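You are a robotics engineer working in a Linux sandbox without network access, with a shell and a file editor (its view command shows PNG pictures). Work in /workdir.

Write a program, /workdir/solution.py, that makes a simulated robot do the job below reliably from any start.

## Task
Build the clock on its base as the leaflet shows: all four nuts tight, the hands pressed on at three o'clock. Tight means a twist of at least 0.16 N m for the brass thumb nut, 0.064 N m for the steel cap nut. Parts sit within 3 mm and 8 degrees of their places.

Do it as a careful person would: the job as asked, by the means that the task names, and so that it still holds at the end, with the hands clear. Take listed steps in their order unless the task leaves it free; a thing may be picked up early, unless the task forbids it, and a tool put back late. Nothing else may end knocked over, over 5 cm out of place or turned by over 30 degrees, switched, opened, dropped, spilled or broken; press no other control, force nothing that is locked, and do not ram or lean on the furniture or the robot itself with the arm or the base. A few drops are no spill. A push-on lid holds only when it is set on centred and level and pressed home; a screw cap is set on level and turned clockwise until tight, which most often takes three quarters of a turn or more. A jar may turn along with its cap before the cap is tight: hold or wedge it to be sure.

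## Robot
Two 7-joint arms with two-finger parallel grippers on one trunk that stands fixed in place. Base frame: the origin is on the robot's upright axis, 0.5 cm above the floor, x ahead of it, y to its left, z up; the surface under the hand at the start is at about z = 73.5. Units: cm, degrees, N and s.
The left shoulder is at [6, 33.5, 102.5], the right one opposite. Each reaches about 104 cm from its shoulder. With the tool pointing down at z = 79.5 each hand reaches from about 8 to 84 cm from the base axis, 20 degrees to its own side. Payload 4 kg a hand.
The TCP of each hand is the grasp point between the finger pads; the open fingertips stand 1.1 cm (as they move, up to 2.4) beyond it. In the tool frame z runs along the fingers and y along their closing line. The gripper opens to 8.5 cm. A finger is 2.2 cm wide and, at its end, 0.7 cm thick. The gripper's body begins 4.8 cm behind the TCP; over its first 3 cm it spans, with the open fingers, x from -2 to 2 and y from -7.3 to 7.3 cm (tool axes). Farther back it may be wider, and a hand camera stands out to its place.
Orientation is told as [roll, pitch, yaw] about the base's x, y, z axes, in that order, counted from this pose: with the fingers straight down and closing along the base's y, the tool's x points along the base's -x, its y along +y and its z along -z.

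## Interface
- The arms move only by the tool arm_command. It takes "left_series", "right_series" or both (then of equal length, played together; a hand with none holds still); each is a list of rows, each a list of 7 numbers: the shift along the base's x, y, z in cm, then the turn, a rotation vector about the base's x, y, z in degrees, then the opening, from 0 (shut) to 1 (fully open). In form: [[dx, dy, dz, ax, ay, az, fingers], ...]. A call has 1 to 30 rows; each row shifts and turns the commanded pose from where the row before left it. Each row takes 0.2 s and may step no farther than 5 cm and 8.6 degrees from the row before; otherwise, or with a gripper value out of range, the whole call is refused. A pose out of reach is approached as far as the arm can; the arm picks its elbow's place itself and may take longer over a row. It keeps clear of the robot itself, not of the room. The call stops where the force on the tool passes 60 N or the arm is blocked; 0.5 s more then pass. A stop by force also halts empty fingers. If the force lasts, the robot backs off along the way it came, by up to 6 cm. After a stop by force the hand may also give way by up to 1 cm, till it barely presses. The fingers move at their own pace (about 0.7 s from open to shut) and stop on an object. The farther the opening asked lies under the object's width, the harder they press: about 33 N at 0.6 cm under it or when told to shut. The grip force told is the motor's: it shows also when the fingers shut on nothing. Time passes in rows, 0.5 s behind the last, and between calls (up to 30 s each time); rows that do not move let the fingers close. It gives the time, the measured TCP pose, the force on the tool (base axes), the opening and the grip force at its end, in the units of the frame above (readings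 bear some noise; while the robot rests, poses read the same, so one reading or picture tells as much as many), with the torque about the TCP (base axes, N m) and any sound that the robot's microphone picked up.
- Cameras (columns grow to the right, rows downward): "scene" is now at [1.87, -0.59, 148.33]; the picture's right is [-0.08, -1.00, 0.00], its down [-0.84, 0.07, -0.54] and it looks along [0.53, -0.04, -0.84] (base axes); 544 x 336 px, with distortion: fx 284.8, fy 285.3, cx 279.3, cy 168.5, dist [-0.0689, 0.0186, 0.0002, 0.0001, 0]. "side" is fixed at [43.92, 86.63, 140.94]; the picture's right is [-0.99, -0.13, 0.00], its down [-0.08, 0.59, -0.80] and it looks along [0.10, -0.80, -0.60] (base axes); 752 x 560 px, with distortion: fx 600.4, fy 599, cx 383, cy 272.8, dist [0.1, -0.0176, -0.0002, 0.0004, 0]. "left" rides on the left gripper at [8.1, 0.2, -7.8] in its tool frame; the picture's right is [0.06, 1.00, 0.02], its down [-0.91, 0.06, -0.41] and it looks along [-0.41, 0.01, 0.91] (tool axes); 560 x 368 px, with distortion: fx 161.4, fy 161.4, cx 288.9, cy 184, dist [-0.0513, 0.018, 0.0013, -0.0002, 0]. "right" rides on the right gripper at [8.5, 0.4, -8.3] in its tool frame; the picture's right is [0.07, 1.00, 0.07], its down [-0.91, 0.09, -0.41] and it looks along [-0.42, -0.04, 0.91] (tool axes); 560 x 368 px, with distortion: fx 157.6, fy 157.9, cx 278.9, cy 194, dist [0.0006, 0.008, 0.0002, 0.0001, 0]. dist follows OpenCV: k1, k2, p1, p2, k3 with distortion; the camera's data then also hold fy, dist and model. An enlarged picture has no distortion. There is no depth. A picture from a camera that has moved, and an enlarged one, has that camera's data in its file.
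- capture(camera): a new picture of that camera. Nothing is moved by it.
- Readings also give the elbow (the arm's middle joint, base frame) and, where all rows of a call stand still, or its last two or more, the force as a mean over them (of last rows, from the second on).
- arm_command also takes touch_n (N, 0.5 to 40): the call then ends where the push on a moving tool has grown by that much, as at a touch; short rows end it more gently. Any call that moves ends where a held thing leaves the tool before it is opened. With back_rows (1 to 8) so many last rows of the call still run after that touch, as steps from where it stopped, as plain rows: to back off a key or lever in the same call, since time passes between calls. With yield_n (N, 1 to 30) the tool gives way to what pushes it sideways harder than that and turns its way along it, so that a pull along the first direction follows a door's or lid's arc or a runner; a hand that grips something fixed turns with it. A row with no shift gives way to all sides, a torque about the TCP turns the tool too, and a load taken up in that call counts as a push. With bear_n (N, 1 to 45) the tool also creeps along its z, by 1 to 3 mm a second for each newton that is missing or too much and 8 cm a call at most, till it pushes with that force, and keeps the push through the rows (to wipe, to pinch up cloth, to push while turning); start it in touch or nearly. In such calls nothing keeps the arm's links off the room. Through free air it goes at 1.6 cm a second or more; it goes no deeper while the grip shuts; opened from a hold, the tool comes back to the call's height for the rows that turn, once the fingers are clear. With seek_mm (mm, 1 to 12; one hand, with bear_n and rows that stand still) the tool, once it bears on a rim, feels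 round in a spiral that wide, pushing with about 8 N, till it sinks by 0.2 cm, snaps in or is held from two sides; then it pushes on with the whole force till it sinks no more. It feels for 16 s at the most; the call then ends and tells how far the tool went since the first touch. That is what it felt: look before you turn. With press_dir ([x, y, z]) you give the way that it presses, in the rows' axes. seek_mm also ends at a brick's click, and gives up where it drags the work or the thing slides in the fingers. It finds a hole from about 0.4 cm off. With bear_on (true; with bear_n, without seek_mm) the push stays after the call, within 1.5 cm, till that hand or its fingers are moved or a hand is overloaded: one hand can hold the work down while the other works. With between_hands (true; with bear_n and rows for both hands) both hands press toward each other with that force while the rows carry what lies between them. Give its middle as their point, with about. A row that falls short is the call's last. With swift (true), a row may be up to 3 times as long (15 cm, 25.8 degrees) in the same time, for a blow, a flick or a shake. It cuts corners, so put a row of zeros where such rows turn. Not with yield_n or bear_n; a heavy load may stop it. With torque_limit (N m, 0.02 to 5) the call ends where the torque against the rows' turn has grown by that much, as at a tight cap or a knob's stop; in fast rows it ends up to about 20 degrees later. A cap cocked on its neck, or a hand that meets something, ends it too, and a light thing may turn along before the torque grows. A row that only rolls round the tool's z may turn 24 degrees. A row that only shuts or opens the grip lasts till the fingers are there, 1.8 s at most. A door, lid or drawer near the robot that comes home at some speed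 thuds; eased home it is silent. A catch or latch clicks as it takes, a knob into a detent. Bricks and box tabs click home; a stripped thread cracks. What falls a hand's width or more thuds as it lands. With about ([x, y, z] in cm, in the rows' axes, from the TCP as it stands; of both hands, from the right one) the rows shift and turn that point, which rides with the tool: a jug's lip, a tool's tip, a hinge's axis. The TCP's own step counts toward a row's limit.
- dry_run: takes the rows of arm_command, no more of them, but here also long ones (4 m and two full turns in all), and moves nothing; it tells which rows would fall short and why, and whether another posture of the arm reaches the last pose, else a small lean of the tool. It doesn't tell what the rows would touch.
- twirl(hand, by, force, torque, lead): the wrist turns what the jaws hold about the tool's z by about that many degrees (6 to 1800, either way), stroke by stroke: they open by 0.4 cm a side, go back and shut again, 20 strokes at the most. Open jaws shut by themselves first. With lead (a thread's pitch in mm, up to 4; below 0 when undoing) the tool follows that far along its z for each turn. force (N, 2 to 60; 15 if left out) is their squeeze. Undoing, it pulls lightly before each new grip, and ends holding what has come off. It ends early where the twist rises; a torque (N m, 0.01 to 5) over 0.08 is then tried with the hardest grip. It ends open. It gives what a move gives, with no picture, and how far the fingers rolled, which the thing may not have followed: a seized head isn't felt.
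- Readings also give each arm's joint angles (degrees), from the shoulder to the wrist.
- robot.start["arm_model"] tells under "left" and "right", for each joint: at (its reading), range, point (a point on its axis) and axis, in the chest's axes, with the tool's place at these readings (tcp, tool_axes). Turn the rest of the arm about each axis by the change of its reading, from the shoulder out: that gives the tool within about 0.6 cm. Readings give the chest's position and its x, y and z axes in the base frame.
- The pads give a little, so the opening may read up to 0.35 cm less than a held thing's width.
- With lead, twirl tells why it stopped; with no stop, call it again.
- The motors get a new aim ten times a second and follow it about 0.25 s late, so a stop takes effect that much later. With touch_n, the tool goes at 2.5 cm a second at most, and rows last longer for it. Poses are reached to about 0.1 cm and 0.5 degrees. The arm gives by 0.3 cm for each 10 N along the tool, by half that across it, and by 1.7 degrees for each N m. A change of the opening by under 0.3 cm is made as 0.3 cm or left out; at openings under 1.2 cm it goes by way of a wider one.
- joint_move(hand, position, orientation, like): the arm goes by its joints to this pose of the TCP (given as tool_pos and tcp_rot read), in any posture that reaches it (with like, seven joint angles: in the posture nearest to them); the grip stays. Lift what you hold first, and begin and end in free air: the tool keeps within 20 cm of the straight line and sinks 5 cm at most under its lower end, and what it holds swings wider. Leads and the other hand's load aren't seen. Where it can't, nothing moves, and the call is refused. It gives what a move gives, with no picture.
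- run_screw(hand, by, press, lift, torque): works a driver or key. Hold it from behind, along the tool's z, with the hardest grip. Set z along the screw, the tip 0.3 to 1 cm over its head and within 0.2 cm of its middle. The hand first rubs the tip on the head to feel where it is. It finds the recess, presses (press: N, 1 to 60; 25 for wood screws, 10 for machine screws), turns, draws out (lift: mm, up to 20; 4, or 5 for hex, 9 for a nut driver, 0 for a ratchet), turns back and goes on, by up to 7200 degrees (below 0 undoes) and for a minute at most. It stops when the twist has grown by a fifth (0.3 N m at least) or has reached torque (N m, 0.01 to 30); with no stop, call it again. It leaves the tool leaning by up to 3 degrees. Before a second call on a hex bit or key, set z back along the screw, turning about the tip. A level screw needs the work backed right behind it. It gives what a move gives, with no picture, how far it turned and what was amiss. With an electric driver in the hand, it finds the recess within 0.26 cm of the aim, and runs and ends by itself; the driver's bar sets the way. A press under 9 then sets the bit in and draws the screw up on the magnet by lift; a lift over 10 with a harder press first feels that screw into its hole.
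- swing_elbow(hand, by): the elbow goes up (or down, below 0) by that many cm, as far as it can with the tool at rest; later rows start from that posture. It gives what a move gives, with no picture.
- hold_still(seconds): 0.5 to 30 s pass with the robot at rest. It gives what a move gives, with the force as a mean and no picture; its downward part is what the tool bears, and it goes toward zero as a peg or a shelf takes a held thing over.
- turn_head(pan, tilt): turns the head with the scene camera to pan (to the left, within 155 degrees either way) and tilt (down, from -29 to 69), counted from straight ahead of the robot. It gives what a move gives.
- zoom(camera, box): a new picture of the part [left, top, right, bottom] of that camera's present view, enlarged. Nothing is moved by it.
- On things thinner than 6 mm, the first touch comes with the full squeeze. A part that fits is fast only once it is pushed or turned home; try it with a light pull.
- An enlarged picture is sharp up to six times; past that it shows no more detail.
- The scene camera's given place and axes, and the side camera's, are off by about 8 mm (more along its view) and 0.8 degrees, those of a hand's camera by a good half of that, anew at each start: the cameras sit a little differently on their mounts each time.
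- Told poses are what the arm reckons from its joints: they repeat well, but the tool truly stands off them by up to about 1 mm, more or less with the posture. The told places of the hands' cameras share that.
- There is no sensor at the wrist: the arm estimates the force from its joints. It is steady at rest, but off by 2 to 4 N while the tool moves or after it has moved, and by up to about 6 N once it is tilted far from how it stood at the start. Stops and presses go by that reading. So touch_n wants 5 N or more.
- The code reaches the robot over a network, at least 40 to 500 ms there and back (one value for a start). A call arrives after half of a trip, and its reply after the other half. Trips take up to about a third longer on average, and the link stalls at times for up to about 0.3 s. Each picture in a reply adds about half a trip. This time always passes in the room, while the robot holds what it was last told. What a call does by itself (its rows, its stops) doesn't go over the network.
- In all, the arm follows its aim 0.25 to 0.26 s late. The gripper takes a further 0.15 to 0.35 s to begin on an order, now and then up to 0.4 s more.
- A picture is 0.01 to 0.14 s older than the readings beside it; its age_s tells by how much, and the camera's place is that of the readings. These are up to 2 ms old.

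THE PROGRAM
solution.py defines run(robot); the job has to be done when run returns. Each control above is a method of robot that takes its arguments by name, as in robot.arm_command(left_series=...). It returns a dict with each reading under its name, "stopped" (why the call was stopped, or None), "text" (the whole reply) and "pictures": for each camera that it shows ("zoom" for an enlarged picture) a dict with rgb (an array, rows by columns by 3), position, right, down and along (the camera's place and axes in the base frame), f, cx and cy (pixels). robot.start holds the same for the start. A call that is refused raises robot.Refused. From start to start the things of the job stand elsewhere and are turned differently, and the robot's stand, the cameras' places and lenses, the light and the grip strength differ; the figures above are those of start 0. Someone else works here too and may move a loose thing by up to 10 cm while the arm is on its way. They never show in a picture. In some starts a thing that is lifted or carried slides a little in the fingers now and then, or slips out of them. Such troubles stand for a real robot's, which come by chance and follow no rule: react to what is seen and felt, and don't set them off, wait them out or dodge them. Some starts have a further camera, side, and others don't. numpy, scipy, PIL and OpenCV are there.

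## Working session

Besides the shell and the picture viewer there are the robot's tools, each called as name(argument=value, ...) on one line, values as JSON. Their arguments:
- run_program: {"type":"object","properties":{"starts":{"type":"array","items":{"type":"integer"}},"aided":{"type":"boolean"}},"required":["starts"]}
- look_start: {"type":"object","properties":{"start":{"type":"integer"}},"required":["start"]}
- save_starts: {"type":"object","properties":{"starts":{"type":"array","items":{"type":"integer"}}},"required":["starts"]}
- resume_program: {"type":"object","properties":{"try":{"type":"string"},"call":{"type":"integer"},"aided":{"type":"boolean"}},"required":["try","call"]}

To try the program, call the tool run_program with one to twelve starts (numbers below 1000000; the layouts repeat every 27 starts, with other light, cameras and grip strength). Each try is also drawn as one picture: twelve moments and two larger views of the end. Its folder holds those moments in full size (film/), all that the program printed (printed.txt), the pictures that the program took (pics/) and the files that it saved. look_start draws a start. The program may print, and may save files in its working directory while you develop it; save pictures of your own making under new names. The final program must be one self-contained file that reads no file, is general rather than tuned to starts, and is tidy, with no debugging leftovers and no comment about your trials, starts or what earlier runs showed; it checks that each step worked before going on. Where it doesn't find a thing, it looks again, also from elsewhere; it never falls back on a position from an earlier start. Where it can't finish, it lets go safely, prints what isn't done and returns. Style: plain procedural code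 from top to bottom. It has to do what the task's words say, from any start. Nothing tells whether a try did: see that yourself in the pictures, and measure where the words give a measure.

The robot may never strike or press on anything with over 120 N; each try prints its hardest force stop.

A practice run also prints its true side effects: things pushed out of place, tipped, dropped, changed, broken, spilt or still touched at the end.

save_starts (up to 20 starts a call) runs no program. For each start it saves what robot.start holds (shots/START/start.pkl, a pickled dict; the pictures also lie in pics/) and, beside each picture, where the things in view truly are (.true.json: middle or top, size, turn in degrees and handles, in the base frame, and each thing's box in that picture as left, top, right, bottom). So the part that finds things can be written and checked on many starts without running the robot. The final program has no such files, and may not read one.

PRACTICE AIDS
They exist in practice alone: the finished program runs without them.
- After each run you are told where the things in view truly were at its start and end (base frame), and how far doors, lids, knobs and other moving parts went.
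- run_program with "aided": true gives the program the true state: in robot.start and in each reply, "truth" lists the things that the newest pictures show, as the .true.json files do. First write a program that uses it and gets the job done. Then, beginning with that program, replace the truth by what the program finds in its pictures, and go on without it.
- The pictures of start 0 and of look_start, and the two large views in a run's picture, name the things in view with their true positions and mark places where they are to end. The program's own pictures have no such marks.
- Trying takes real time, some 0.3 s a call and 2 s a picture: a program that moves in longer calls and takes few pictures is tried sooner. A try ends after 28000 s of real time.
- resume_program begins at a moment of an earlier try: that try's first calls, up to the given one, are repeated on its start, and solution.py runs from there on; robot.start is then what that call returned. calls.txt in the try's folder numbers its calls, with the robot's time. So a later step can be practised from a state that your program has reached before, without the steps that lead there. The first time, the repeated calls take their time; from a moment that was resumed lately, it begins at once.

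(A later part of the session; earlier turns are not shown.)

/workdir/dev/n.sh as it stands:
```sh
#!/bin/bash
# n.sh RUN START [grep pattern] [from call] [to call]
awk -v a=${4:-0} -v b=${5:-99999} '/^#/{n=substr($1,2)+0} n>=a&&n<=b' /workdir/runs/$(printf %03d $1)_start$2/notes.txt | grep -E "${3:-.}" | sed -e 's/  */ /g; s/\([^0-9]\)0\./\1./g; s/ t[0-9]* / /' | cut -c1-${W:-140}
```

run_program(starts=[288,290,291,292,293,294,295,297,298,304,309,316], aided=true)

```text
start 288: the program ran to its end; ended at 2125 s after 1174 calls; force stops 0; side effects: none; picture: runs/034_start288/film.png
truly, at the start (base frame, cm): clock base middle [72.3, 11.0, 79.6], turned -72.0 degrees; spring barrel middle [67.2, 33.8, 74.3], turned -78.0 degrees; centre wheel middle [58.4, 41.5, 75.3], turned -177.0 degrees; copper third wheel middle [54.1, 29.1, 74.6], turned -155.0 degrees; steel escape wheel middle [75.1, 44.8, 75.5], turned 134.0 degrees; black anchor middle [65.1, -9.2, 74.0], turned 134.0 degrees; brass bridge middle [57.1, 3.7, 74.7], turned 85.0 degrees; clock bell middle [74.2, 54.0, 74.3], turned -70.0 degrees; small hour wheel middle [65.0, -16.4, 74.1], turned -90.0 degrees; dial ring middle [80.4, -16.4, 74.0], turned -35.0 degrees; brass thumb nut middle [65.1, -24.4, 73.8], turned -172.0 degrees; brass thumb nut middle [62.2, 52.3, 73.8], turned 29.0 degrees; brass thumb nut middle [68.7, 42.0, 73.8], turned 66.0 degrees; short hour hand middle [75.1, -41.0, 73.7], turned -154.0 degrees; long minute hand middle [62.2, -32.4, 73.7], turned -41.0 degrees; steel cap nut middle [56.9, -22.9, 74.0], turned 79.0 degrees
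truly, at the end (base frame, cm): clock base middle [72.3, 11.0, 79.6], turned -72.0 degrees; spring barrel middle [70.9, 15.2, 76.6], turned -99.0 degrees; centre wheel middle [72.3, 11.0, 77.7], turned 144.0 degrees; copper third wheel middle [73.5, 7.5, 79.0], turned -147.0 degrees; steel escape wheel middle [74.5, 4.5, 79.5], turned 79.0 degrees; black anchor middle [75.2, 2.0, 79.9], turned -68.0 degrees; brass bridge middle [72.3, 10.9, 81.1], turned 108.0 degrees; clock bell middle [73.7, 22.5, 78.8], turned -41.0 degrees; small hour wheel middle [72.3, 11.0, 82.2], turned -92.0 degrees; dial ring middle [72.3, 11.0, 81.9], turned -72.0 degrees; brass thumb nut middle [76.0, -0.2, 81.9], turned 138.0 degrees; brass thumb nut middle [68.6, 22.2, 81.9], turned -13.0 degrees; brass thumb nut middle [73.7, 22.5, 80.4], turned 38.0 degrees; short hour hand middle [73.0, 9.0, 83.5], turned -71.0 degrees; long minute hand middle [75.3, 12.0, 84.4], turned -72.0 degrees; steel cap nut middle [72.3, 11.0, 85.6], turned 116.0 degrees
The clock is built.

start 290: the program ran to its end; ended at 2198 s after 1273 calls; force stops 0; side effects: none; picture: runs/034_start290/film.png
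truly, at the start (base frame, cm): clock base middle [66.9, -2.7, 80.2], turned -78.0 degrees; spring barrel middle [48.4, 11.6, 74.9], turned 27.0 degrees; centre wheel middle [53.1, 35.6, 75.9], turned 80.0 degrees; copper third wheel middle [67.2, 38.8, 75.2], turned 175.0 degrees; steel escape wheel middle [59.1, 26.5, 75.1], turned 159.0 degrees; black anchor middle [77.7, 29.9, 74.7], turned -43.0 degrees; brass bridge middle [46.0, -9.6, 75.4], turned 103.0 degrees; clock bell middle [50.7, 25.8, 75.0], turned 98.0 degrees; small hour wheel middle [50.6, -35.7, 74.7], turned -98.0 degrees; dial ring middle [73.1, -31.6, 74.7], turned -58.0 degrees; brass thumb nut middle [56.4, -13.6, 74.5], turned 83.0 degrees; brass thumb nut middle [52.3, -30.7, 74.5], turned 13.0 degrees; brass thumb nut middle [36.8, 28.1, 74.5], turned -94.0 degrees; short hour hand middle [59.6, -46.8, 74.4], turned -92.0 degrees; long minute hand middle [65.5, -51.9, 74.4], turned 12.0 degrees; steel cap nut middle [58.1, -38.7, 74.6], turned 32.0 degrees
truly, at the end (base frame, cm): clock base middle [66.9, -2.7, 80.2], turned -78.0 degrees; spring barrel middle [66.0, 1.6, 77.3], turned 28.0 degrees; centre wheel middle [66.9, -2.8, 78.3], turned -1.0 degrees; copper third wheel middle [67.7, -6.3, 79.6], turned 84.0 degrees; steel escape wheel middle [68.3, -9.5, 80.1], turned 88.0 degrees; black anchor middle [68.8, -12.0, 80.5], turned -74.0 degrees; brass bridge middle [66.9, -2.8, 81.8], turned 102.0 degrees; clock bell middle [69.6, 8.5, 79.5], turned 109.0 degrees; small hour wheel middle [66.9, -2.7, 82.8], turned -118.0 degrees; dial ring middle [66.9, -2.7, 82.5], turned -78.0 degrees; brass thumb nut middle [64.4, 8.8, 82.6], turned 163.0 degrees; brass thumb nut middle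 [69.4, -14.3, 82.6], turned 13.0 degrees; brass thumb nut middle [69.6, 8.6, 81.1], turned -108.0 degrees; short hour hand middle [67.3, -4.8, 84.1], turned -78.0 degrees; long minute hand middle [70.0, -2.0, 85.0], turned -77.0 degrees; steel cap nut middle [66.9, -2.7, 86.2], turned 73.0 degrees
The clock is built.

start 291: the program ran to its end; ended at 2158 s after 1265 calls; force stops 0; side effects: none; picture: runs/034_start291/film.png
truly, at the start (base frame, cm): clock base middle [78.3, -14.5, 79.6], turned -99.0 degrees; spring barrel middle [74.0, 12.6, 74.4], turned -63.0 degrees; centre wheel middle [59.3, 22.7, 75.4], turned -43.0 degrees; copper third wheel middle [60.0, 10.6, 74.7], turned -129.0 degrees; steel escape wheel middle [87.8, 7.7, 74.6], turned 119.0 degrees; black anchor middle [72.2, 20.8, 74.1], turned 16.0 degrees; brass bridge middle [59.8, -6.2, 74.8], turned 79.0 degrees; clock bell middle [55.0, -24.6, 74.4], turned -96.0 degrees; small hour wheel middle [66.3, 32.2, 74.2], turned 100.0 degrees; dial ring middle [75.0, -41.7, 74.1], turned -103.0 degrees; brass thumb nut middle [62.9, -22.0, 73.9], turned 93.0 degrees; brass thumb nut middle [70.8, 30.9, 73.9], turned -93.0 degrees; brass thumb nut middle [59.5, -30.0, 73.9], turned 172.0 degrees; short hour hand middle [67.5, -60.8, 73.8], turned 128.0 degrees; long minute hand middle [53.4, -54.2, 73.8], turned -127.0 degrees; steel cap nut middle [52.4, -38.0, 74.1], turned -99.0 degrees
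truly, at the end (base frame, cm): clock base middle [78.3, -14.5, 79.6], turned -98.0 degrees; spring barrel middle [78.9, -10.1, 76.7], turned -45.0 degrees; centre wheel middle [78.3, -14.5, 77.7], turned -109.0 degrees; copper third wheel middle [77.7, -18.1, 79.0], turned -116.0 degrees; steel escape wheel middle [77.2, -21.3, 79.5], turned 127.0 degrees; black anchor middle [76.9, -23.8, 80.0], turned -94.0 degrees; brass bridge middle [78.3, -14.5, 81.2], turned 82.0 degrees; clock bell middle [84.7, -4.9, 78.9], turned -105.0 degrees; small hour wheel middle [78.3, -14.5, 82.3], turned 130.0 degrees; dial ring middle [78.3, -14.5, 81.9], turned -98.0 degrees; brass thumb nut middle [76.6, -26.2, 82.0], turned 127.0 degrees; brass thumb nut middle [84.8, -4.8, 80.5], turned -89.0 degrees; brass thumb nut middle [80.0, -2.8, 82.0], turned -126.0 degrees; short hour hand middle [78.0, -16.6, 83.5], turned -98.0 degrees; long minute hand middle [81.5, -15.0, 84.5], turned -99.0 degrees; steel cap nut middle [78.3, -14.5, 85.6], turned -98.0 degrees
The clock is built.

start 292: the program ran to its end; ended at 2199 s after 1205 calls; force stops 0; side effects: none; picture: runs/034_start292/film.png
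truly, at the start (base frame, cm): clock base middle [72.0, 9.7, 81.2], turned -79.0 degrees; spring barrel middle [62.3, 29.7, 75.9], turned -92.0 degrees; centre wheel middle [62.1, 49.2, 76.9], turned 140.0 degrees; copper third wheel middle [66.3, 39.0, 76.2], turned -3.0 degrees; steel escape wheel middle [60.0, 57.2, 76.1], turned 98.0 degrees; black anchor middle [58.4, -2.6, 75.6], turned 165.0 degrees; brass bridge middle [53.3, 17.3, 76.3], turned 82.0 degrees; clock bell middle [55.0, 38.0, 75.9], turned 152.0 degrees; small hour wheel middle [61.5, -27.5, 75.7], turned 12.0 degrees; dial ring middle [81.4, -25.8, 75.6], turned 6.0 degrees; brass thumb nut middle [52.5, -5.5, 75.4], turned -103.0 degrees; brass thumb nut middle [72.6, 54.8, 75.4], turned 180.0 degrees; brass thumb nut middle [65.2, -16.2, 75.4], turned 150.0 degrees; short hour hand middle [77.2, -40.1, 75.3], turned -159.0 degrees; long minute hand middle [57.0, -29.8, 75.3], turned 52.0 degrees; steel cap nut middle [83.6, 34.9, 75.6], turned -70.0 degrees
truly, at the end (base frame, cm): clock base middle [72.0, 9.7, 81.2], turned -80.0 degrees; spring barrel middle [71.1, 14.1, 78.2], turned -121.0 degrees; centre wheel middle [71.9, 9.7, 79.3], turned 90.0 degrees; copper third wheel middle [72.6, 6.1, 80.6], turned -1.0 degrees; steel escape wheel middle [73.2, 3.0, 81.1], turned 27.0 degrees; black anchor middle [73.6, 0.5, 81.5], turned -75.0 degrees; brass bridge middle [72.0, 9.7, 82.7], turned -79.0 degrees; clock bell middle [75.0, 20.9, 80.4], turned -176.0 degrees; small hour wheel middle [72.0, 9.7, 83.8], turned -7.0 degrees; dial ring middle [72.0, 9.7, 83.5], turned -80.0 degrees; brass thumb nut middle [69.8, 21.3, 83.5], turned -86.0 degrees; brass thumb nut middle [75.0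, 21.0, 82.0], turned 142.0 degrees; brass thumb nut middle [74.1, -1.9, 83.5], turned 159.0 degrees; short hour hand middle [72.3, 7.6, 85.1], turned -80.0 degrees; long minute hand middle [75.1, 10.3, 86.0], turned -80.0 degrees; steel cap nut middle [72.0, 9.7, 87.2], turned -89.0 degrees
The clock is built.

start 293: the program ran to its end; ended at 2070 s after 1221 calls; force stops 0; side effects: none; picture: runs/034_start293/film.png
truly, at the start (base frame, cm): clock base middle [65.5, 20.4, 79.3], turned -81.0 degrees; spring barrel middle [51.4, 46.2, 74.0], turned 50.0 degrees; centre wheel middle [40.5, 51.8, 75.0], turned 102.0 degrees; copper third wheel middle [60.1, 55.7, 75.3], turned 56.0 degrees; steel escape wheel middle [71.4, 58.2, 74.2], turned -25.0 degrees; black anchor middle [58.0, -6.6, 73.8], turned -175.0 degrees; brass bridge middle [45.5, 25.5, 74.5], turned -72.0 degrees; clock bell middle [48.0, 69.7, 74.1], turned -104.0 degrees; small hour wheel middle [41.0, 45.4, 73.8], turned 99.0 degrees; dial ring middle [77.8, -3.5, 73.8], turned -159.0 degrees; brass thumb nut middle [50.5, 5.8, 73.6], turned 11.0 degrees; brass thumb nut middle [55.7, 3.8, 73.6], turned -14.0 degrees; brass thumb nut middle [57.2, -12.1, 73.6], turned -81.0 degrees; short hour hand middle [59.3, -19.1, 73.5], turned -7.0 degrees; long minute hand middle [73.1, -26.6, 73.5], turned -87.0 degrees; steel cap nut middle [75.2, 31.3, 73.7], turned 43.0 degrees
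truly, at the end (base frame, cm): clock base middle [65.5, 20.4, 79.3], turned -81.0 degrees; spring barrel middle [64.9, 24.8, 76.4], turned -1.0 degrees; centre wheel middle [65.6, 20.5, 77.4], turned 80.0 degrees; copper third wheel middle [66.1, 16.8, 78.7], turned -25.0 degrees; steel escape wheel middle [66.6, 13.6, 79.2], turned -95.0 degrees; black anchor middle [66.9, 11.1, 79.7], turned -77.0 degrees; brass bridge middle [65.5, 20.4, 80.9], turned -81.0 degrees; clock bell middle [68.9, 31.6, 78.6], turned -135.0 degrees; small hour wheel middle [65.6, 20.5, 81.9], turned 61.0 degrees; dial ring middle [65.5, 20.4, 81.6], turned -81.0 degrees; brass thumb nut middle [67.3, 8.8, 81.7], turned 2.0 degrees; brass thumb nut middle [68.9, 31.6, 80.2], turned 70.0 degrees; brass thumb nut middle [63.7, 32.1, 81.7], turned -58.0 degrees; short hour hand middle [65.9, 18.3, 83.2], turned -81.0 degrees; long minute hand middle [68.7, 21.1, 84.1], turned -79.0 degrees; steel cap nut middle [65.5, 20.4, 85.3], turned 22.0 degrees
The clock is built.

start 294: the program ran to its end; ended at 2019 s after 1049 calls; force stops 0; side effects: none; picture: runs/034_start294/film.png
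truly, at the start (base frame, cm): clock base middle [66.2, 3.2, 79.6], turned -101.0 degrees; spring barrel middle [57.1, -25.6, 74.3], turned -161.0 degrees; centre wheel middle [78.1, 33.5, 75.3], turned 77.0 degrees; copper third wheel middle [47.3, 44.9, 74.6], turned 74.0 degrees; steel escape wheel middle [47.5, 27.5, 74.5], turned 179.0 degrees; black anchor middle [50.0, 32.7, 74.1], turned 76.0 degrees; brass bridge middle [50.4, 2.1, 74.8], turned -88.0 degrees; clock bell middle [52.0, 19.5, 74.4], turned 19.0 degrees; small hour wheel middle [63.0, 51.1, 74.1], turned 129.0 degrees; dial ring middle [71.0, -26.4, 74.1], turned 68.0 degrees; brass thumb nut middle [75.0, 52.4, 73.9], turned -65.0 degrees; brass thumb nut middle [68.6, -15.8, 73.9], turned -75.0 degrees; brass thumb nut middle [56.0, -16.4, 73.9], turned -11.0 degrees; short hour hand middle [69.3, -42.9, 73.8], turned -153.0 degrees; long minute hand middle [55.3, -35.8, 73.8], turned -81.0 degrees; steel cap nut middle [49.5, -18.6, 74.0], turned 157.0 degrees
truly, at the end (base frame, cm): clock base middle [66.2, 3.2, 79.6], turned -101.0 degrees; spring barrel middle [67.0, 7.5, 76.7], turned 149.0 degrees; centre wheel middle [66.2, 3.1, 77.7], turned 42.0 degrees; copper third wheel middle [65.5, -0.5, 79.0], turned -24.0 degrees; steel escape wheel middle [64.9, -3.6, 79.5], turned 134.0 degrees; black anchor middle [64.4, -6.1, 79.9], turned -97.0 degrees; brass bridge middle [66.1, 3.1, 81.2], turned -100.0 degrees; clock bell middle [73.0, 12.5, 78.9], turned 58.0 degrees; small hour wheel middle [66.2, 3.1, 82.2], turned 100.0 degrees; dial ring middle [66.2, 3.2, 81.9], turned -101.0 degrees; brass thumb nut middle [68.3, 14.8, 82.0], turned -173.0 degrees; brass thumb nut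 middle [73.0, 12.6, 80.5], turned -123.0 degrees; brass thumb nut middle [64.0, -8.4, 82.0], turned -24.0 degrees; short hour hand middle [65.7, 1.1, 83.5], turned -101.0 degrees; long minute hand middle [69.3, 2.6, 84.4], turned -100.0 degrees; steel cap nut middle [66.2, 3.2, 85.6], turned 167.0 degrees
The clock is built.

start 295: the program ran to its end; ended at 1263 s after 570 calls; force stops 0; side effects: none; picture: runs/034_start295/film.png
truly, at the start (base frame, cm): clock base middle [45.6, 46.9, 81.1], turned -49.0 degrees; spring barrel middle [22.7, 50.7, 75.8], turned -71.0 degrees; centre wheel middle [9.8, 79.6, 76.8], turned -63.0 degrees; copper third wheel middle [25.8, 91.0, 76.1], turned 78.0 degrees; steel escape wheel middle [33.6, 74.4, 77.0], turned -136.0 degrees; black anchor middle [53.5, 8.2, 75.6], turned -143.0 degrees; brass bridge middle [36.9, 35.8, 76.3], turned 139.0 degrees; clock bell middle [10.4, 70.1, 75.9], turned -172.0 degrees; small hour wheel middle [15.5, 60.0, 75.6], turned 46.0 degrees; dial ring middle [68.2, 25.4, 75.6], turned -21.0 degrees; brass thumb nut middle [39.1, 21.5, 75.4], turned -167.0 degrees; brass thumb nut middle [51.6, 24.8, 75.4], turned -42.0 degrees; brass thumb nut middle [18.4, 71.1, 75.4], turned -95.0 degrees; short hour hand middle [82.4, 30.7, 75.3], turned -154.0 degrees; long minute hand middle [70.3, 6.6, 75.3], turned -91.0 degrees; steel cap nut middle [44.9, 16.0, 75.5], turned -161.0 degrees
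truly, at the end (base frame, cm): clock base middle [45.6, 46.9, 81.1], turned -49.0 degrees; spring barrel middle [22.7, 50.7, 75.8], turned -71.0 degrees; centre wheel middle [9.8, 79.6, 76.8], turned -63.0 degrees; copper third wheel middle [25.8, 91.0, 76.1], turned 78.0 degrees; steel escape wheel middle [33.6, 74.4, 77.0], turned -136.0 degrees; black anchor middle [53.5, 8.2, 75.6], turned -143.0 degrees; brass bridge middle [36.9, 35.8, 76.3], turned 139.0 degrees; clock bell middle [10.4, 70.1, 75.9], turned -172.0 degrees; small hour wheel middle [15.5, 60.0, 75.6], turned 46.0 degrees; dial ring middle [68.2, 25.4, 75.6], turned -21.0 degrees; brass thumb nut middle [39.1, 21.5, 75.4], turned -167.0 degrees; brass thumb nut middle [51.6, 24.8, 75.4], turned -42.0 degrees; brass thumb nut middle [18.4, 71.1, 75.4], turned -95.0 degrees; short hour hand middle [82.4, 30.7, 75.3], turned -154.0 degrees; long minute hand middle [70.3, 6.6, 75.3], turned -91.0 degrees; steel cap nut middle [44.9, 16.0, 75.5], turned -161.0 degrees
The clock is not finished: the barrel is not to be found; still to be fitted: barrel, centre wheel, third wheel, escape wheel, anchor, bell, bridge, thumb nut, thumb nut, thumb nut, hour wheel, dial, hour hand, minute hand, cap nut.

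start 297: the program ran to its end; ended at 1675 s after 1076 calls; force stops 0; side effects: none; picture: runs/034_start297/film.png
truly, at the start (base frame, cm): clock base middle [52.3, -4.9, 79.9], turned 92.0 degrees; spring barrel middle [47.5, 21.1, 74.6], turned -146.0 degrees; centre wheel middle [62.6, 44.2, 75.6], turned 162.0 degrees; copper third wheel middle [74.1, 34.2, 74.9], turned 156.0 degrees; steel escape wheel middle [40.1, 20.3, 74.8], turned 160.0 degrees; black anchor middle [35.0, 13.1, 74.3], turned 121.0 degrees; brass bridge middle [37.7, -13.6, 75.0], turned 102.0 degrees; clock bell middle [44.5, 42.0, 74.6], turned -99.0 degrees; small hour wheel middle [28.2, -22.8, 74.4], turned -80.0 degrees; dial ring middle [61.9, -35.7, 74.3], turned -105.0 degrees; brass thumb nut middle [44.5, -23.4, 74.1], turned -113.0 degrees; brass thumb nut middle [51.8, -28.8, 74.1], turned -22.0 degrees; brass thumb nut middle [43.0, -38.5, 74.1], turned -46.0 degrees; short hour hand middle [66.0, -51.1, 74.0], turned -35.0 degrees; long minute hand middle [33.9, -40.2, 74.0], turned 64.0 degrees; steel cap nut middle [42.8, 29.6, 74.3], turned 51.0 degrees
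truly, at the end (base frame, cm): clock base middle [52.2, -4.9, 79.9], turned 92.0 degrees; spring barrel middle [52.4, -9.3, 76.9], turned -165.0 degrees; centre wheel middle [52.2, -4.9, 78.0], turned 103.0 degrees; copper third wheel middle [52.1, -1.2, 79.3], turned 86.0 degrees; steel escape wheel middle [52.0, 2.0, 79.8], turned 151.0 degrees; black anchor middle [52.0, 4.5, 80.2], turned 93.0 degrees; brass bridge middle [52.2, -4.8, 81.4], turned 92.0 degrees; clock bell middle [47.6, -15.6, 79.1], turned -156.0 degrees; small hour wheel middle [52.3, -4.9, 82.5], turned -98.0 degrees; dial ring middle [52.2, -4.9, 82.2], turned 92.0 degrees; brass thumb nut middle [52.6, -16.7, 82.2], turned 173.0 degrees; brass thumb nut middle [51.9, 6.9, 82.2], turned 4.0 degrees; brass thumb nut middle [47.6, -15.5, 80.7], turned -37.0 degrees; short hour hand middle [52.2, -2.7, 83.8], turned 92.0 degrees; long minute hand middle [49.0, -5.1, 84.7], turned 94.0 degrees; steel cap nut middle [52.2, -4.9, 85.9], turned 12.0 degrees
The clock is built.

start 298: the program ran to its end; ended at 2239 s after 1147 calls; force stops 0; side effects: none; picture: runs/034_start298/film.png
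truly, at the start (base frame, cm): clock base middle [67.3, 13.9, 80.3], turned -73.0 degrees; spring barrel middle [46.7, 35.1, 75.0], turned -20.0 degrees; centre wheel middle [62.4, 53.8, 77.0], turned -122.0 degrees; copper third wheel middle [45.1, 13.5, 75.3], turned 112.0 degrees; steel escape wheel middle [54.5, 51.0, 75.2], turned 1.0 degrees; black anchor middle [84.6, 20.7, 74.8], turned 101.0 degrees; brass bridge middle [52.0, 9.2, 75.5], turned -73.0 degrees; clock bell middle [57.8, -21.6, 75.1], turned 19.0 degrees; small hour wheel middle [46.3, 2.0, 74.8], turned 26.0 degrees; dial ring middle [75.9, -18.3, 74.8], turned -68.0 degrees; brass thumb nut middle [75.6, 50.6, 74.6], turned -56.0 degrees; brass thumb nut middle [51.0, -20.5, 74.6], turned -109.0 degrees; brass thumb nut middle [62.2, -28.9, 74.6], turned -129.0 degrees; short hour hand middle [55.9, -28.3, 74.5], turned 113.0 degrees; long minute hand middle [89.6, -27.6, 74.5], turned -114.0 degrees; steel cap nut middle [45.6, 42.8, 74.7], turned -105.0 degrees
truly, at the end (base frame, cm): clock base middle [67.4, 13.9, 80.3], turned -73.0 degrees; spring barrel middle [66.1, 18.2, 77.4], turned -43.0 degrees; centre wheel middle [67.3, 13.9, 78.4], turned 163.0 degrees; copper third wheel middle [68.4, 10.4, 79.7], turned 91.0 degrees; steel escape wheel middle [69.4, 7.3, 80.2], turned -55.0 degrees; black anchor middle [70.1, 4.9, 80.6], turned -69.0 degrees; brass bridge middle [67.3, 13.9, 81.9], turned -73.0 degrees; clock bell middle [69.0, 25.4, 79.6], turned 67.0 degrees; small hour wheel middle [67.4, 13.9, 82.9], turned 70.0 degrees; dial ring middle [67.4, 13.9, 82.6], turned -73.0 degrees; brass thumb nut middle [63.9, 25.2, 82.7], turned -91.0 degrees; brass thumb nut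 middle [70.8, 2.6, 82.7], turned -103.0 degrees; brass thumb nut middle [69.1, 25.4, 81.2], turned -159.0 degrees; short hour hand middle [67.9, 11.9, 84.2], turned -74.0 degrees; long minute hand middle [70.4, 14.9, 85.1], turned -73.0 degrees; steel cap nut middle [67.4, 13.9, 86.3], turned -89.0 degrees
The clock is built.

start 304: the program ran to its end; ended at 2010 s after 1170 calls; force stops 0; side effects: none; picture: runs/034_start304/film.png
truly, at the start (base frame, cm): clock base middle [73.3, 15.1, 81.2], turned -64.0 degrees; spring barrel middle [41.9, 54.9, 75.9], turned 177.0 degrees; centre wheel middle [64.8, 55.7, 77.9], turned 175.0 degrees; copper third wheel middle [75.5, 50.6, 76.2], turned -149.0 degrees; steel escape wheel middle [56.1, 53.2, 76.1], turned 14.0 degrees; black anchor middle [65.4, -22.0, 75.6], turned 116.0 degrees; brass bridge middle [57.4, 9.7, 76.3], turned 108.0 degrees; clock bell middle [51.0, 28.4, 75.9], turned 169.0 degrees; small hour wheel middle [67.5, -14.8, 75.7], turned 30.0 degrees; dial ring middle [83.8, -12.6, 75.6], turned -39.0 degrees; brass thumb nut middle [54.7, 35.7, 75.4], turned -83.0 degrees; brass thumb nut middle [47.2, 44.3, 75.4], turned -57.0 degrees; brass thumb nut middle [66.2, -2.3, 75.4], turned -167.0 degrees; short hour hand middle [64.4, -29.2, 75.3], turned -64.0 degrees; long minute hand middle [90.2, -31.5, 75.3], turned 11.0 degrees; steel cap nut middle [67.3, -7.3, 75.6], turned 125.0 degrees
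truly, at the end (base frame, cm): clock base middle [73.2, 15.1, 81.2], turned -64.0 degrees; spring barrel middle [71.3, 19.1, 78.2], turned 133.0 degrees; centre wheel middle [73.3, 15.1, 79.3], turned 143.0 degrees; copper third wheel middle [74.9, 11.9, 80.6], turned 138.0 degrees; steel escape wheel middle [76.3, 8.9, 81.1], turned -30.0 degrees; black anchor middle [77.4, 6.7, 81.5], turned -63.0 degrees; brass bridge middle [73.2, 15.1, 82.7], turned 116.0 degrees; clock bell middle [73.0, 26.8, 80.4], turned 176.0 degrees; small hour wheel middle [73.3, 15.1, 83.8], turned 35.0 degrees; dial ring middle [73.2, 15.1, 83.4], turned -64.0 degrees; brass thumb nut middle [68.0, 25.7, 83.5], turned -92.0 degrees; brass thumb nut middle [73.1, 26.7, 82.0], turned -87.0 degrees; brass thumb nut middle [78.5, 4.5, 83.5], turned 180.0 degrees; short hour hand middle [74.2, 13.2, 85.1], turned -64.0 degrees; long minute hand middle [76.1, 16.5, 86.0], turned -64.0 degrees; steel cap nut middle [73.2, 15.1, 87.1], turned 132.0 degrees
The clock is built.

start 309: the program ran to its end; ended at 1832 s after 1133 calls; force stops 0; side effects: none; picture: runs/034_start309/film.png
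truly, at the start (base frame, cm): clock base middle [67.0, 9.4, 79.3], turned -79.0 degrees; spring barrel middle [46.8, 36.5, 74.1], turned -1.0 degrees; centre wheel middle [57.6, 32.7, 75.1], turned -133.0 degrees; copper third wheel middle [72.3, 32.0, 74.4], turned -111.0 degrees; steel escape wheel middle [62.9, 43.9, 75.3], turned -133.0 degrees; black anchor middle [44.3, 46.7, 73.8], turned -118.0 degrees; brass bridge middle [52.0, 11.7, 74.5], turned 109.0 degrees; clock bell middle [48.3, 1.2, 74.1], turned -167.0 degrees; small hour wheel middle [52.9, 45.6, 73.9], turned -178.0 degrees; dial ring middle [72.9, -13.8, 73.8], turned -58.0 degrees; brass thumb nut middle [82.8, 45.7, 73.6], turned -81.0 degrees; brass thumb nut middle [58.2, -13.2, 73.6], turned -68.0 degrees; brass thumb nut middle [55.9, -23.3, 73.6], turned -7.0 degrees; short hour hand middle [65.7, -31.3, 73.5], turned -124.0 degrees; long minute hand middle [86.6, -31.3, 73.5], turned 115.0 degrees; steel cap nut middle [55.0, -15.0, 73.8], turned -56.0 degrees
truly, at the end (base frame, cm): clock base middle [67.0, 9.4, 79.3], turned -79.0 degrees; spring barrel middle [66.1, 13.7, 76.4], turned -30.0 degrees; centre wheel middle [67.0, 9.4, 77.4], turned 180.0 degrees; copper third wheel middle [67.7, 5.7, 78.7], turned -173.0 degrees; steel escape wheel middle [68.3, 2.6, 79.2], turned 179.0 degrees; black anchor middle [68.8, 0.1, 79.7], turned -75.0 degrees; brass bridge middle [66.9, 9.4, 80.9], turned 101.0 degrees; clock bell middle [69.8, 20.6, 78.6], turned -105.0 degrees; small hour wheel middle [66.9, 9.4, 82.0], turned 122.0 degrees; dial ring middle [67.0, 9.4, 81.6], turned -79.0 degrees; brass thumb nut middle [69.8, 20.6, 80.2], turned -122.0 degrees; brass thumb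 nut middle [69.3, -2.2, 81.7], turned -92.0 degrees; brass thumb nut middle [64.6, 20.9, 81.7], turned 33.0 degrees; short hour hand middle [67.4, 7.3, 83.2], turned -78.0 degrees; long minute hand middle [70.1, 9.9, 84.2], turned -80.0 degrees; steel cap nut middle [67.0, 9.4, 85.3], turned -35.0 degrees
The clock is built.

start 316: the program ran to its end; ended at 1981 s after 1176 calls; force stops 0; side effects: none; picture: runs/034_start316/film.png
truly, at the start (base frame, cm): clock base middle [68.9, 10.7, 80.3], turned -87.0 degrees; spring barrel middle [63.4, 64.8, 75.0], turned 94.0 degrees; centre wheel middle [75.7, 49.4, 77.0], turned -99.0 degrees; copper third wheel middle [67.6, 35.5, 75.3], turned 180.0 degrees; steel escape wheel middle [66.7, 49.8, 75.2], turned 179.0 degrees; black anchor middle [59.6, 53.4, 74.8], turned -77.0 degrees; brass bridge middle [52.5, 10.1, 75.5], turned -74.0 degrees; clock bell middle [85.4, 27.0, 75.1], turned -74.0 degrees; small hour wheel middle [68.8, -22.5, 74.8], turned -13.0 degrees; dial ring middle [86.3, -14.3, 74.8], turned -16.0 degrees; brass thumb nut middle [81.7, 48.7, 74.6], turned 129.0 degrees; brass thumb nut middle [56.4, -20.5, 74.6], turned 121.0 degrees; brass thumb nut middle [56.3, -13.3, 74.6], turned 44.0 degrees; short hour hand middle [70.7, -37.5, 74.5], turned -135.0 degrees; long minute hand middle [69.5, -28.8, 74.5], turned 70.0 degrees; steel cap nut middle [66.5, -6.3, 74.7], turned 9.0 degrees
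truly, at the end (base frame, cm): clock base middle [68.9, 10.7, 80.3], turned -87.0 degrees; spring barrel middle [68.7, 15.1, 77.4], turned 27.0 degrees; centre wheel middle [68.9, 10.7, 78.4], turned -140.0 degrees; copper third wheel middle [69.1, 7.1, 79.7], turned 112.0 degrees; steel escape wheel middle [69.2, 3.8, 80.2], turned 103.0 degrees; black anchor middle [69.4, 1.3, 80.7], turned -84.0 degrees; brass bridge middle [68.9, 10.7, 81.9], turned -87.0 degrees; clock bell middle [73.5, 21.4, 79.6], turned -81.0 degrees; small hour wheel middle [69.0, 10.7, 82.9], turned 7.0 degrees; dial ring middle [68.9, 10.7, 82.6], turned -87.0 degrees; brass thumb nut middle [73.4, 21.4, 81.2], turned 100.0 degrees; brass thumb nut middle [68.4, 22.5, 82.7], turned 124.0 degrees; brass thumb nut middle [69.5, -1.1, 82.7], turned 36.0 degrees; short hour hand middle [69.0, 8.6, 84.2], turned -87.0 degrees; long minute hand middle [72.2, 10.8, 85.1], turned -88.0 degrees; steel cap nut middle [68.9, 10.7, 86.3], turned -69.0 degrees
The clock is built.
```

```bash
cd /workdir && W=150 dev/n.sh 34 295 "calibrate|table|blind|survey|examine|follow|==" | head -120; python3 dev/odd.py 34 | head -60
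```

```text
#9 table .6 [60.32 64.01 74.67]
#22 calibrate right 9 [-.01 .02 .02 -.49 .17 .05] [45.63 47.04 75.28] [.01 .01]
#30 calibrate right 10 [ .19 -.02 .05 -.56 .24 -.19] [45.68 46.89 75.21] [.01 .02]
#38 calibrate right 9 [ .12 -. .39 -.56 .2 -.08] [45.58 46.92 74.88] [.01 .02]
#46 calibrate right 12 [ .12 .04 .4 -.5 .23 -.03] [45.58 46.91 74.86] [.01 .02]
#53 calibrate right 10 [ .12 .05 .41 -.5 .23 -.02] [45.58 46.91 74.86] [.01 .02]
#63 calibrate left 10 [ .01 -. .01 .08 .22 .08] [45.17 46.79 75.17] [.01 .02]
#70 calibrate left 11 [ .26 .05 -.07 .11 .28 .09] [45.41 46.9 75.27] [.01 .02]
#78 calibrate left 12 [ .37 .03 .16 .13 .25 -.15] [45.5 46.87 75.05] [.01 .02]
#86 calibrate left 11 [ .42 -.03 .32 .08 .21 -.12] [45.56 46.87 74.88] [.02 .03]
#94 calibrate left 10 [ .43 -.05 .35 .06 .18 -.03] [45.57 46.87 74.86] [.02 .03]
#100 table .64 [62.05 64. 74.86]
#118 blind [17.93 50.72 74.86] left 5231
#123 blind [23.28 72.72 74.86] left 5182
#130 blind [30.41 93.68 74.86] left 5081
#131 survey bridge .36 [36.74 35.66 76.06] off [-.16 -.14 .06] .2 tilt 0
#131 survey dial .66 [68.02 25.3 74.86] off [-.18 -.1 .06] -.2 tilt 0
#131 survey barrel .59 [22.49 50.77 74.86] off [-.21 .07 .06] tilt 0
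#131 survey centre wheel .31 [ 9.96 79.52 74.86] off [ .16 -.08 .06] tilt 0
#131 survey third wheel .76 [25.73 90.97 74.86] off [-.07 -.03 .06] tilt 0
#131 survey minute hand .84 [66.93 6.54 74.86] off [-.17 -.11 .06] 1.0 tilt 0
#131 survey hour hand .84 [84.56 31.55 74.86] off [ .24 -.08 .06] -2.0 tilt 0
#131 survey anchor .73 [52.96 7.88 74.86] off [-.2 -.06 .06] -1.0 tilt 0
#131 survey thumb nut .86 [38.92 21.39 74.86] off [-.18 -.11 .06] tilt 0
#131 survey thumb nut .85 [18.32 71.04 74.86] off [-.08 -.06 .06] tilt 0
#131 survey thumb nut .43 [51.43 24.71 74.86] off [-.17 -.09 .06] tilt 0
#131 survey escape wheel .73 [33.88 74.45 74.86] off [ .28 .05 -.94] tilt 0
#131 survey bell .68 [10.35 70.04 74.86] off [-.05 -.06 .06] tilt 0
#131 survey cap nut .72 [44.68 15.86 74.86] off [-.22 -.14 .06] tilt 0
#131 == barrel barrel direct left 3.96 [160. 22. .] [-49.4 22. ] 5.45 6.85
#139 follow .83 [-. .02 -. ]
#139 table .64 [62.05 64. 74.86]
#157 blind [17.93 50.72 74.86] left 5273
#163 blind [19.96 82.22 74.86] left 6372
#171 blind [28.57 98.25 74.86] left 4741
#176 blind [26.6 62.51 74.86] left 722
#178 survey bridge .35 [36.74 35.65 76.06] off [-.16 -.15 .06] .2 tilt 0
#178 survey dial .66 [68.02 25.3 74.86] off [-.18 -.1 .06] -.2 tilt 0
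#178 survey centre wheel .43 [22.5 50.82 74.86] off [ 12.7 -28.78 .06] tilt 0
#178 survey third wheel .79 [25.74 90.94 74.86] off [-.06 -.06 .06] tilt 0
#178 survey hour wheel .69 [15.4 60.05 74.86] off [-.1 .05 .06] tilt 0
#178 survey minute hand .84 [66.97 6.5 74.86] off [-.13 -.16 .06] 1.0 tilt 0
#178 survey hour hand .85 [84.56 31.54 74.86] off [ .24 -.09 .06] -2.0 tilt 0
#178 survey anchor .74 [52.91 7.85 74.86] off [-.25 -.09 .06] -1.0 tilt 0
#178 survey thumb nut .86 [38.92 21.39 74.86] off [-.18 -.11 .06] tilt 0
#178 survey thumb nut .54 [18.33 71.01 74.86] off [-.07 -.09 .06] tilt 0
#178 survey thumb nut .43 [51.43 24.71 74.86] off [-.17 -.09 .06] tilt 0
#178 survey escape wheel .71 [34.03 75.33 74.86] off [ .43 .93 -.94] tilt 0
#178 survey bell .68 [10.34 70.02 74.86] off [-.06 -.08 .06] tilt 0
#178 survey cap nut .72 [44.69 15.86 74.86] off [-.21 -.14 .06] tilt 0
#184 examine barrel .51 lean .0 gap .01 [22.6 50.68 74.87] off [-.1 -.02 .07] tilt 0
#198 examine barrel .15 lean 163.42 gap 3.86 [42.47 58.03 81.39] off [19.77 7.33 6.59] tilt 0
#204 examine barrel .16 lean 150.83 gap 5.65 [39.08 45.69 83.52] off [16.38 -5.01 8.72] tilt 0
#210 examine barrel .18 lean 89.75 gap .49 [50.91 51.82 79.16] off [28.21 1.12 4.36] tilt 0
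#216 examine barrel .15 lean 150.42 gap 5.71 [43.43 40.69 83.61] off [ 20.73 -10.01 8.81] tilt 0
#222 examine barrel .17 lean 91.64 gap -1.67 [50.98 51.88 76.99] off [28.28 1.18 2.19] tilt 0
#229 follow .81 [-.01 -.06 .07]
#229 table .64 [62.18 64.24 74.86]
#249 blind [22.15 52.2 74.86] left 6261
#255 blind [27.2 70.3 74.86] left 5214
#264 blind [35.04 91.27 74.86] left 5287
#267 blind [74.86 .26 74.86] left 7397
#271 blind [54.39 -2.15 74.86] left 1661
#271 survey bridge .34 [27.92 43.5 76.06] off [-8.98 7.7 .06] .1 tilt 0
#271 survey dial .64 [68. 25.23 74.86] off [-.2 -.17 .06] .1 tilt 0
#271 survey centre wheel .29 [ 9.99 79.56 74.86] off [ .19 -.04 .06] tilt 0
#271 survey third wheel .48 [25.75 90.95 74.86] off [-.05 -.05 .06] tilt 0
#271 survey minute hand .75 [66.85 6.45 74.86] off [-.26 -.21 .06] 1.0 tilt 0
#271 survey hour hand .83 [84.41 31.47 74.86] off [ .1 -.17 .06] -2.0 tilt 0
#271 survey anchor .75 [52.89 7.81 74.86] off [-.26 -.14 .06] -1.0 tilt 0
#271 survey thumb nut .87 [38.95 21.34 74.86] off [-.15 -.16 .06] tilt 0
#271 survey thumb nut .52 [51.47 24.62 74.86] off [-.13 -.18 .06] tilt 0
#271 survey escape wheel .72 [33.77 74.53 74.86] off [ .17 .13 -.94] tilt 0
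#271 survey bell .64 [10.32 70.11 74.86] off [-.08 .01 .06] tilt 0
#271 survey cap nut .72 [44.69 15.78 74.86] off [-.21 -.22 .06] tilt 0
#277 examine barrel .15 lean 103.99 gap -.34 [33.64 49.46 78.22] off [10.94 -1.24 3.42] tilt 0
#283 examine barrel .14 lean 14.28 gap .51 [62.9 66.5 76.32] off [40.2 15.8 1.52] tilt 0
#289 examine barrel .16 lean 15.39 gap .83 [69.71 52.29 76.71] off [47.01 1.59 1.91] tilt 0
#295 examine barrel .21 lean 82.34 gap 3.55 [44.12 33.45 82.18] off [ 21.42 -17.25 7.38] tilt 0
#301 follow .82 [-.03 .1 -.17]
#301 table .45 [62.65 64.18 74.86]
#322 blind [15.1 50.68 74.86] left 7551
#328 blind [14.68 80.38 74.86] left 8059
#336 blind [24.34 97.49 74.86] left 4854
#340 blind [22.71 62.81 74.86] left 813
#340 survey bridge .4 [36.65 35.66 76.06] off [-.25 -.14 .06] .4 tilt 0
#340 survey dial .71 [67.96 25.37 74.86] off [-.24 -.03 .06] .1 tilt 0
#340 survey centre wheel .51 [ 9.81 79.59 74.86] off [ .01 -.01 .06] tilt 0
#340 survey third wheel .81 [25.68 90.99 74.86] off [-.12 -.01 .06] tilt 0
#340 survey hour wheel .7 [15.44 59.95 74.86] off [-.06 -.05 .06] tilt 0
#340 survey minute hand .84 [66.92 6.62 74.86] off [-.18 -.04 .06] 1.0 tilt 0
#340 survey hour hand .85 [84.38 31.64 74.86] off [.06 .01 .06] -2.0 tilt 0
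#340 survey anchor .74 [52.86 7.94 74.86] off [-.3 -. .06] -1.0 tilt 0
#340 survey thumb nut .87 [18.31 71.03 74.86] off [-.09 -.07 .06] tilt 0
#340 survey thumb nut .86 [38.83 21.44 74.86] off [-.27 -.06 .06] tilt 0
#340 survey thumb nut .38 [51.42 24.75 74.86] off [-.18 -.05 .06] tilt 0
#340 survey escape wheel .69 [33.76 75.18 74.86] off [ .16 .78 -.94] tilt 0
#340 survey bell .69 [10.29 70.08 74.86] off [-.11 -.02 .06] tilt 0
#340 survey cap nut .73 [44.67 15.95 74.86] off [-.23 -.05 .06] tilt 0
#344 follow .83 [-.03 -. .04]
#344 table .62 [62.05 64. 74.86]
#362 blind [17.93 50.72 74.86] left 5172
#368 blind [20.32 81.87 74.86] left 6342
#376 blind [30. 97.57 74.86] left 4872
#381 blind [26.61 61.81 74.86] left 778
#383 survey bridge .37 [36.74 35.66 76.06] off [-.16 -.14 .06] .2 tilt 0
#383 survey dial .67 [68.02 25.31 74.86] off [-.18 -.09 .06] -.2 tilt 0
#383 survey centre wheel .45 [22.51 50.84 74.86] off [ 12.71 -28.76 .06] tilt 0
#383 survey third wheel .77 [25.71 90.97 74.86] off [-.09 -.03 .06] tilt 0
#383 survey hour wheel .61 [15.39 59.98 74.86] off [-.11 -.02 .06] tilt 0
#383 survey minute hand .84 [66.86 6.51 74.86] off [-.24 -.15 .06] 1.0 tilt 0
#383 survey hour hand .84 [84.51 31.6 74.86] off [ .19 -.04 .06] -2.0 tilt 0
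#383 survey anchor .72 [52.96 7.88 74.86] off [-.19 -.06 .06] -1.0 tilt 0
#383 survey thumb nut .85 [38.92 21.39 74.86] off [-.18 -.11 .06] tilt 0
#383 survey thumb nut .41 [51.43 24.71 74.86] off [-.17 -.09 .06] tilt 0
#383 survey thumb nut .34 [18.27 71.06 74.86] off [-.13 -.04 .06] tilt 0
#383 survey escape wheel .69 [34. 75.37 74.86] off [ .4 .97 -.94] tilt 0
#383 survey bell .69 [10.36 70.09 74.86] off [-.04 -.01 .06] tilt 0
#383 survey cap nut .72 [44.65 15.9 74.86] off [-.25 -.1 .06] tilt 0
#389 examine barrel .48 lean 3.8 gap -.26 [22.53 50.78 74.86] off [-.17 .08 .06] tilt 0
288  | anchor anchor #270 RELAY x.66 again gate1 | thumb nut nine #720 PUSH | minute hand centre #1007 look2 again
290  | barrel barrel #131 LOST x.59 again | escape wheel escape #285 SLIP LOST x.41 x.18 x.15 x.19 x.15 RELAY x.55 again | anchor anchor #428 SLIP look2 LOST x.66 RELAY x.63 again | thumb nut bell #880 seek gate1 | minute hand centre #1129 gate1
291  | thumb nut three #525 PUSH
292  | anchor anchor #266 SLIP LOST x.51 again | bridge centre #410 gate1 ROCK ROCK ROCK ROCK
293  | thumb nut three #423 gate1 | minute hand centre #886 SLIP LOST x.77 again x.23 x.25 x.25 x.35 x.29 | cap nut centre #1012 RELAY LOST x.33 x.27 x.2 x.28 x.25 x.33 x.29 x.67 again
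294 
295  | barrel barrel #133 LOST x.51 x.15 x.16 x.18 x.15 x.17 reach x.15 x.14 x.16 x.21 x.48 x.14 x.17 reach x.14 x.16 x.14 x.21 x.15 x.16 x.22 x.15 reach x.15 x.13 x.13
297  | bridge centre #381 ROCK ROCK ROCK ROCK
298  | anchor anchor #289 RELAY x.61 again
304  | anchor anchor #272 RELAY x.62 again LOST x.71 again | minute hand centre #976 RELAY x.76 again | cap nut centre #1159 PUSH
309  | anchor anchor #278 LOST x.6 again | minute hand centre #939 RELAY x.71 again
316  | barrel barrel #139 LOST x.55 again | minute hand centre #976 RELAY x.71 again
```

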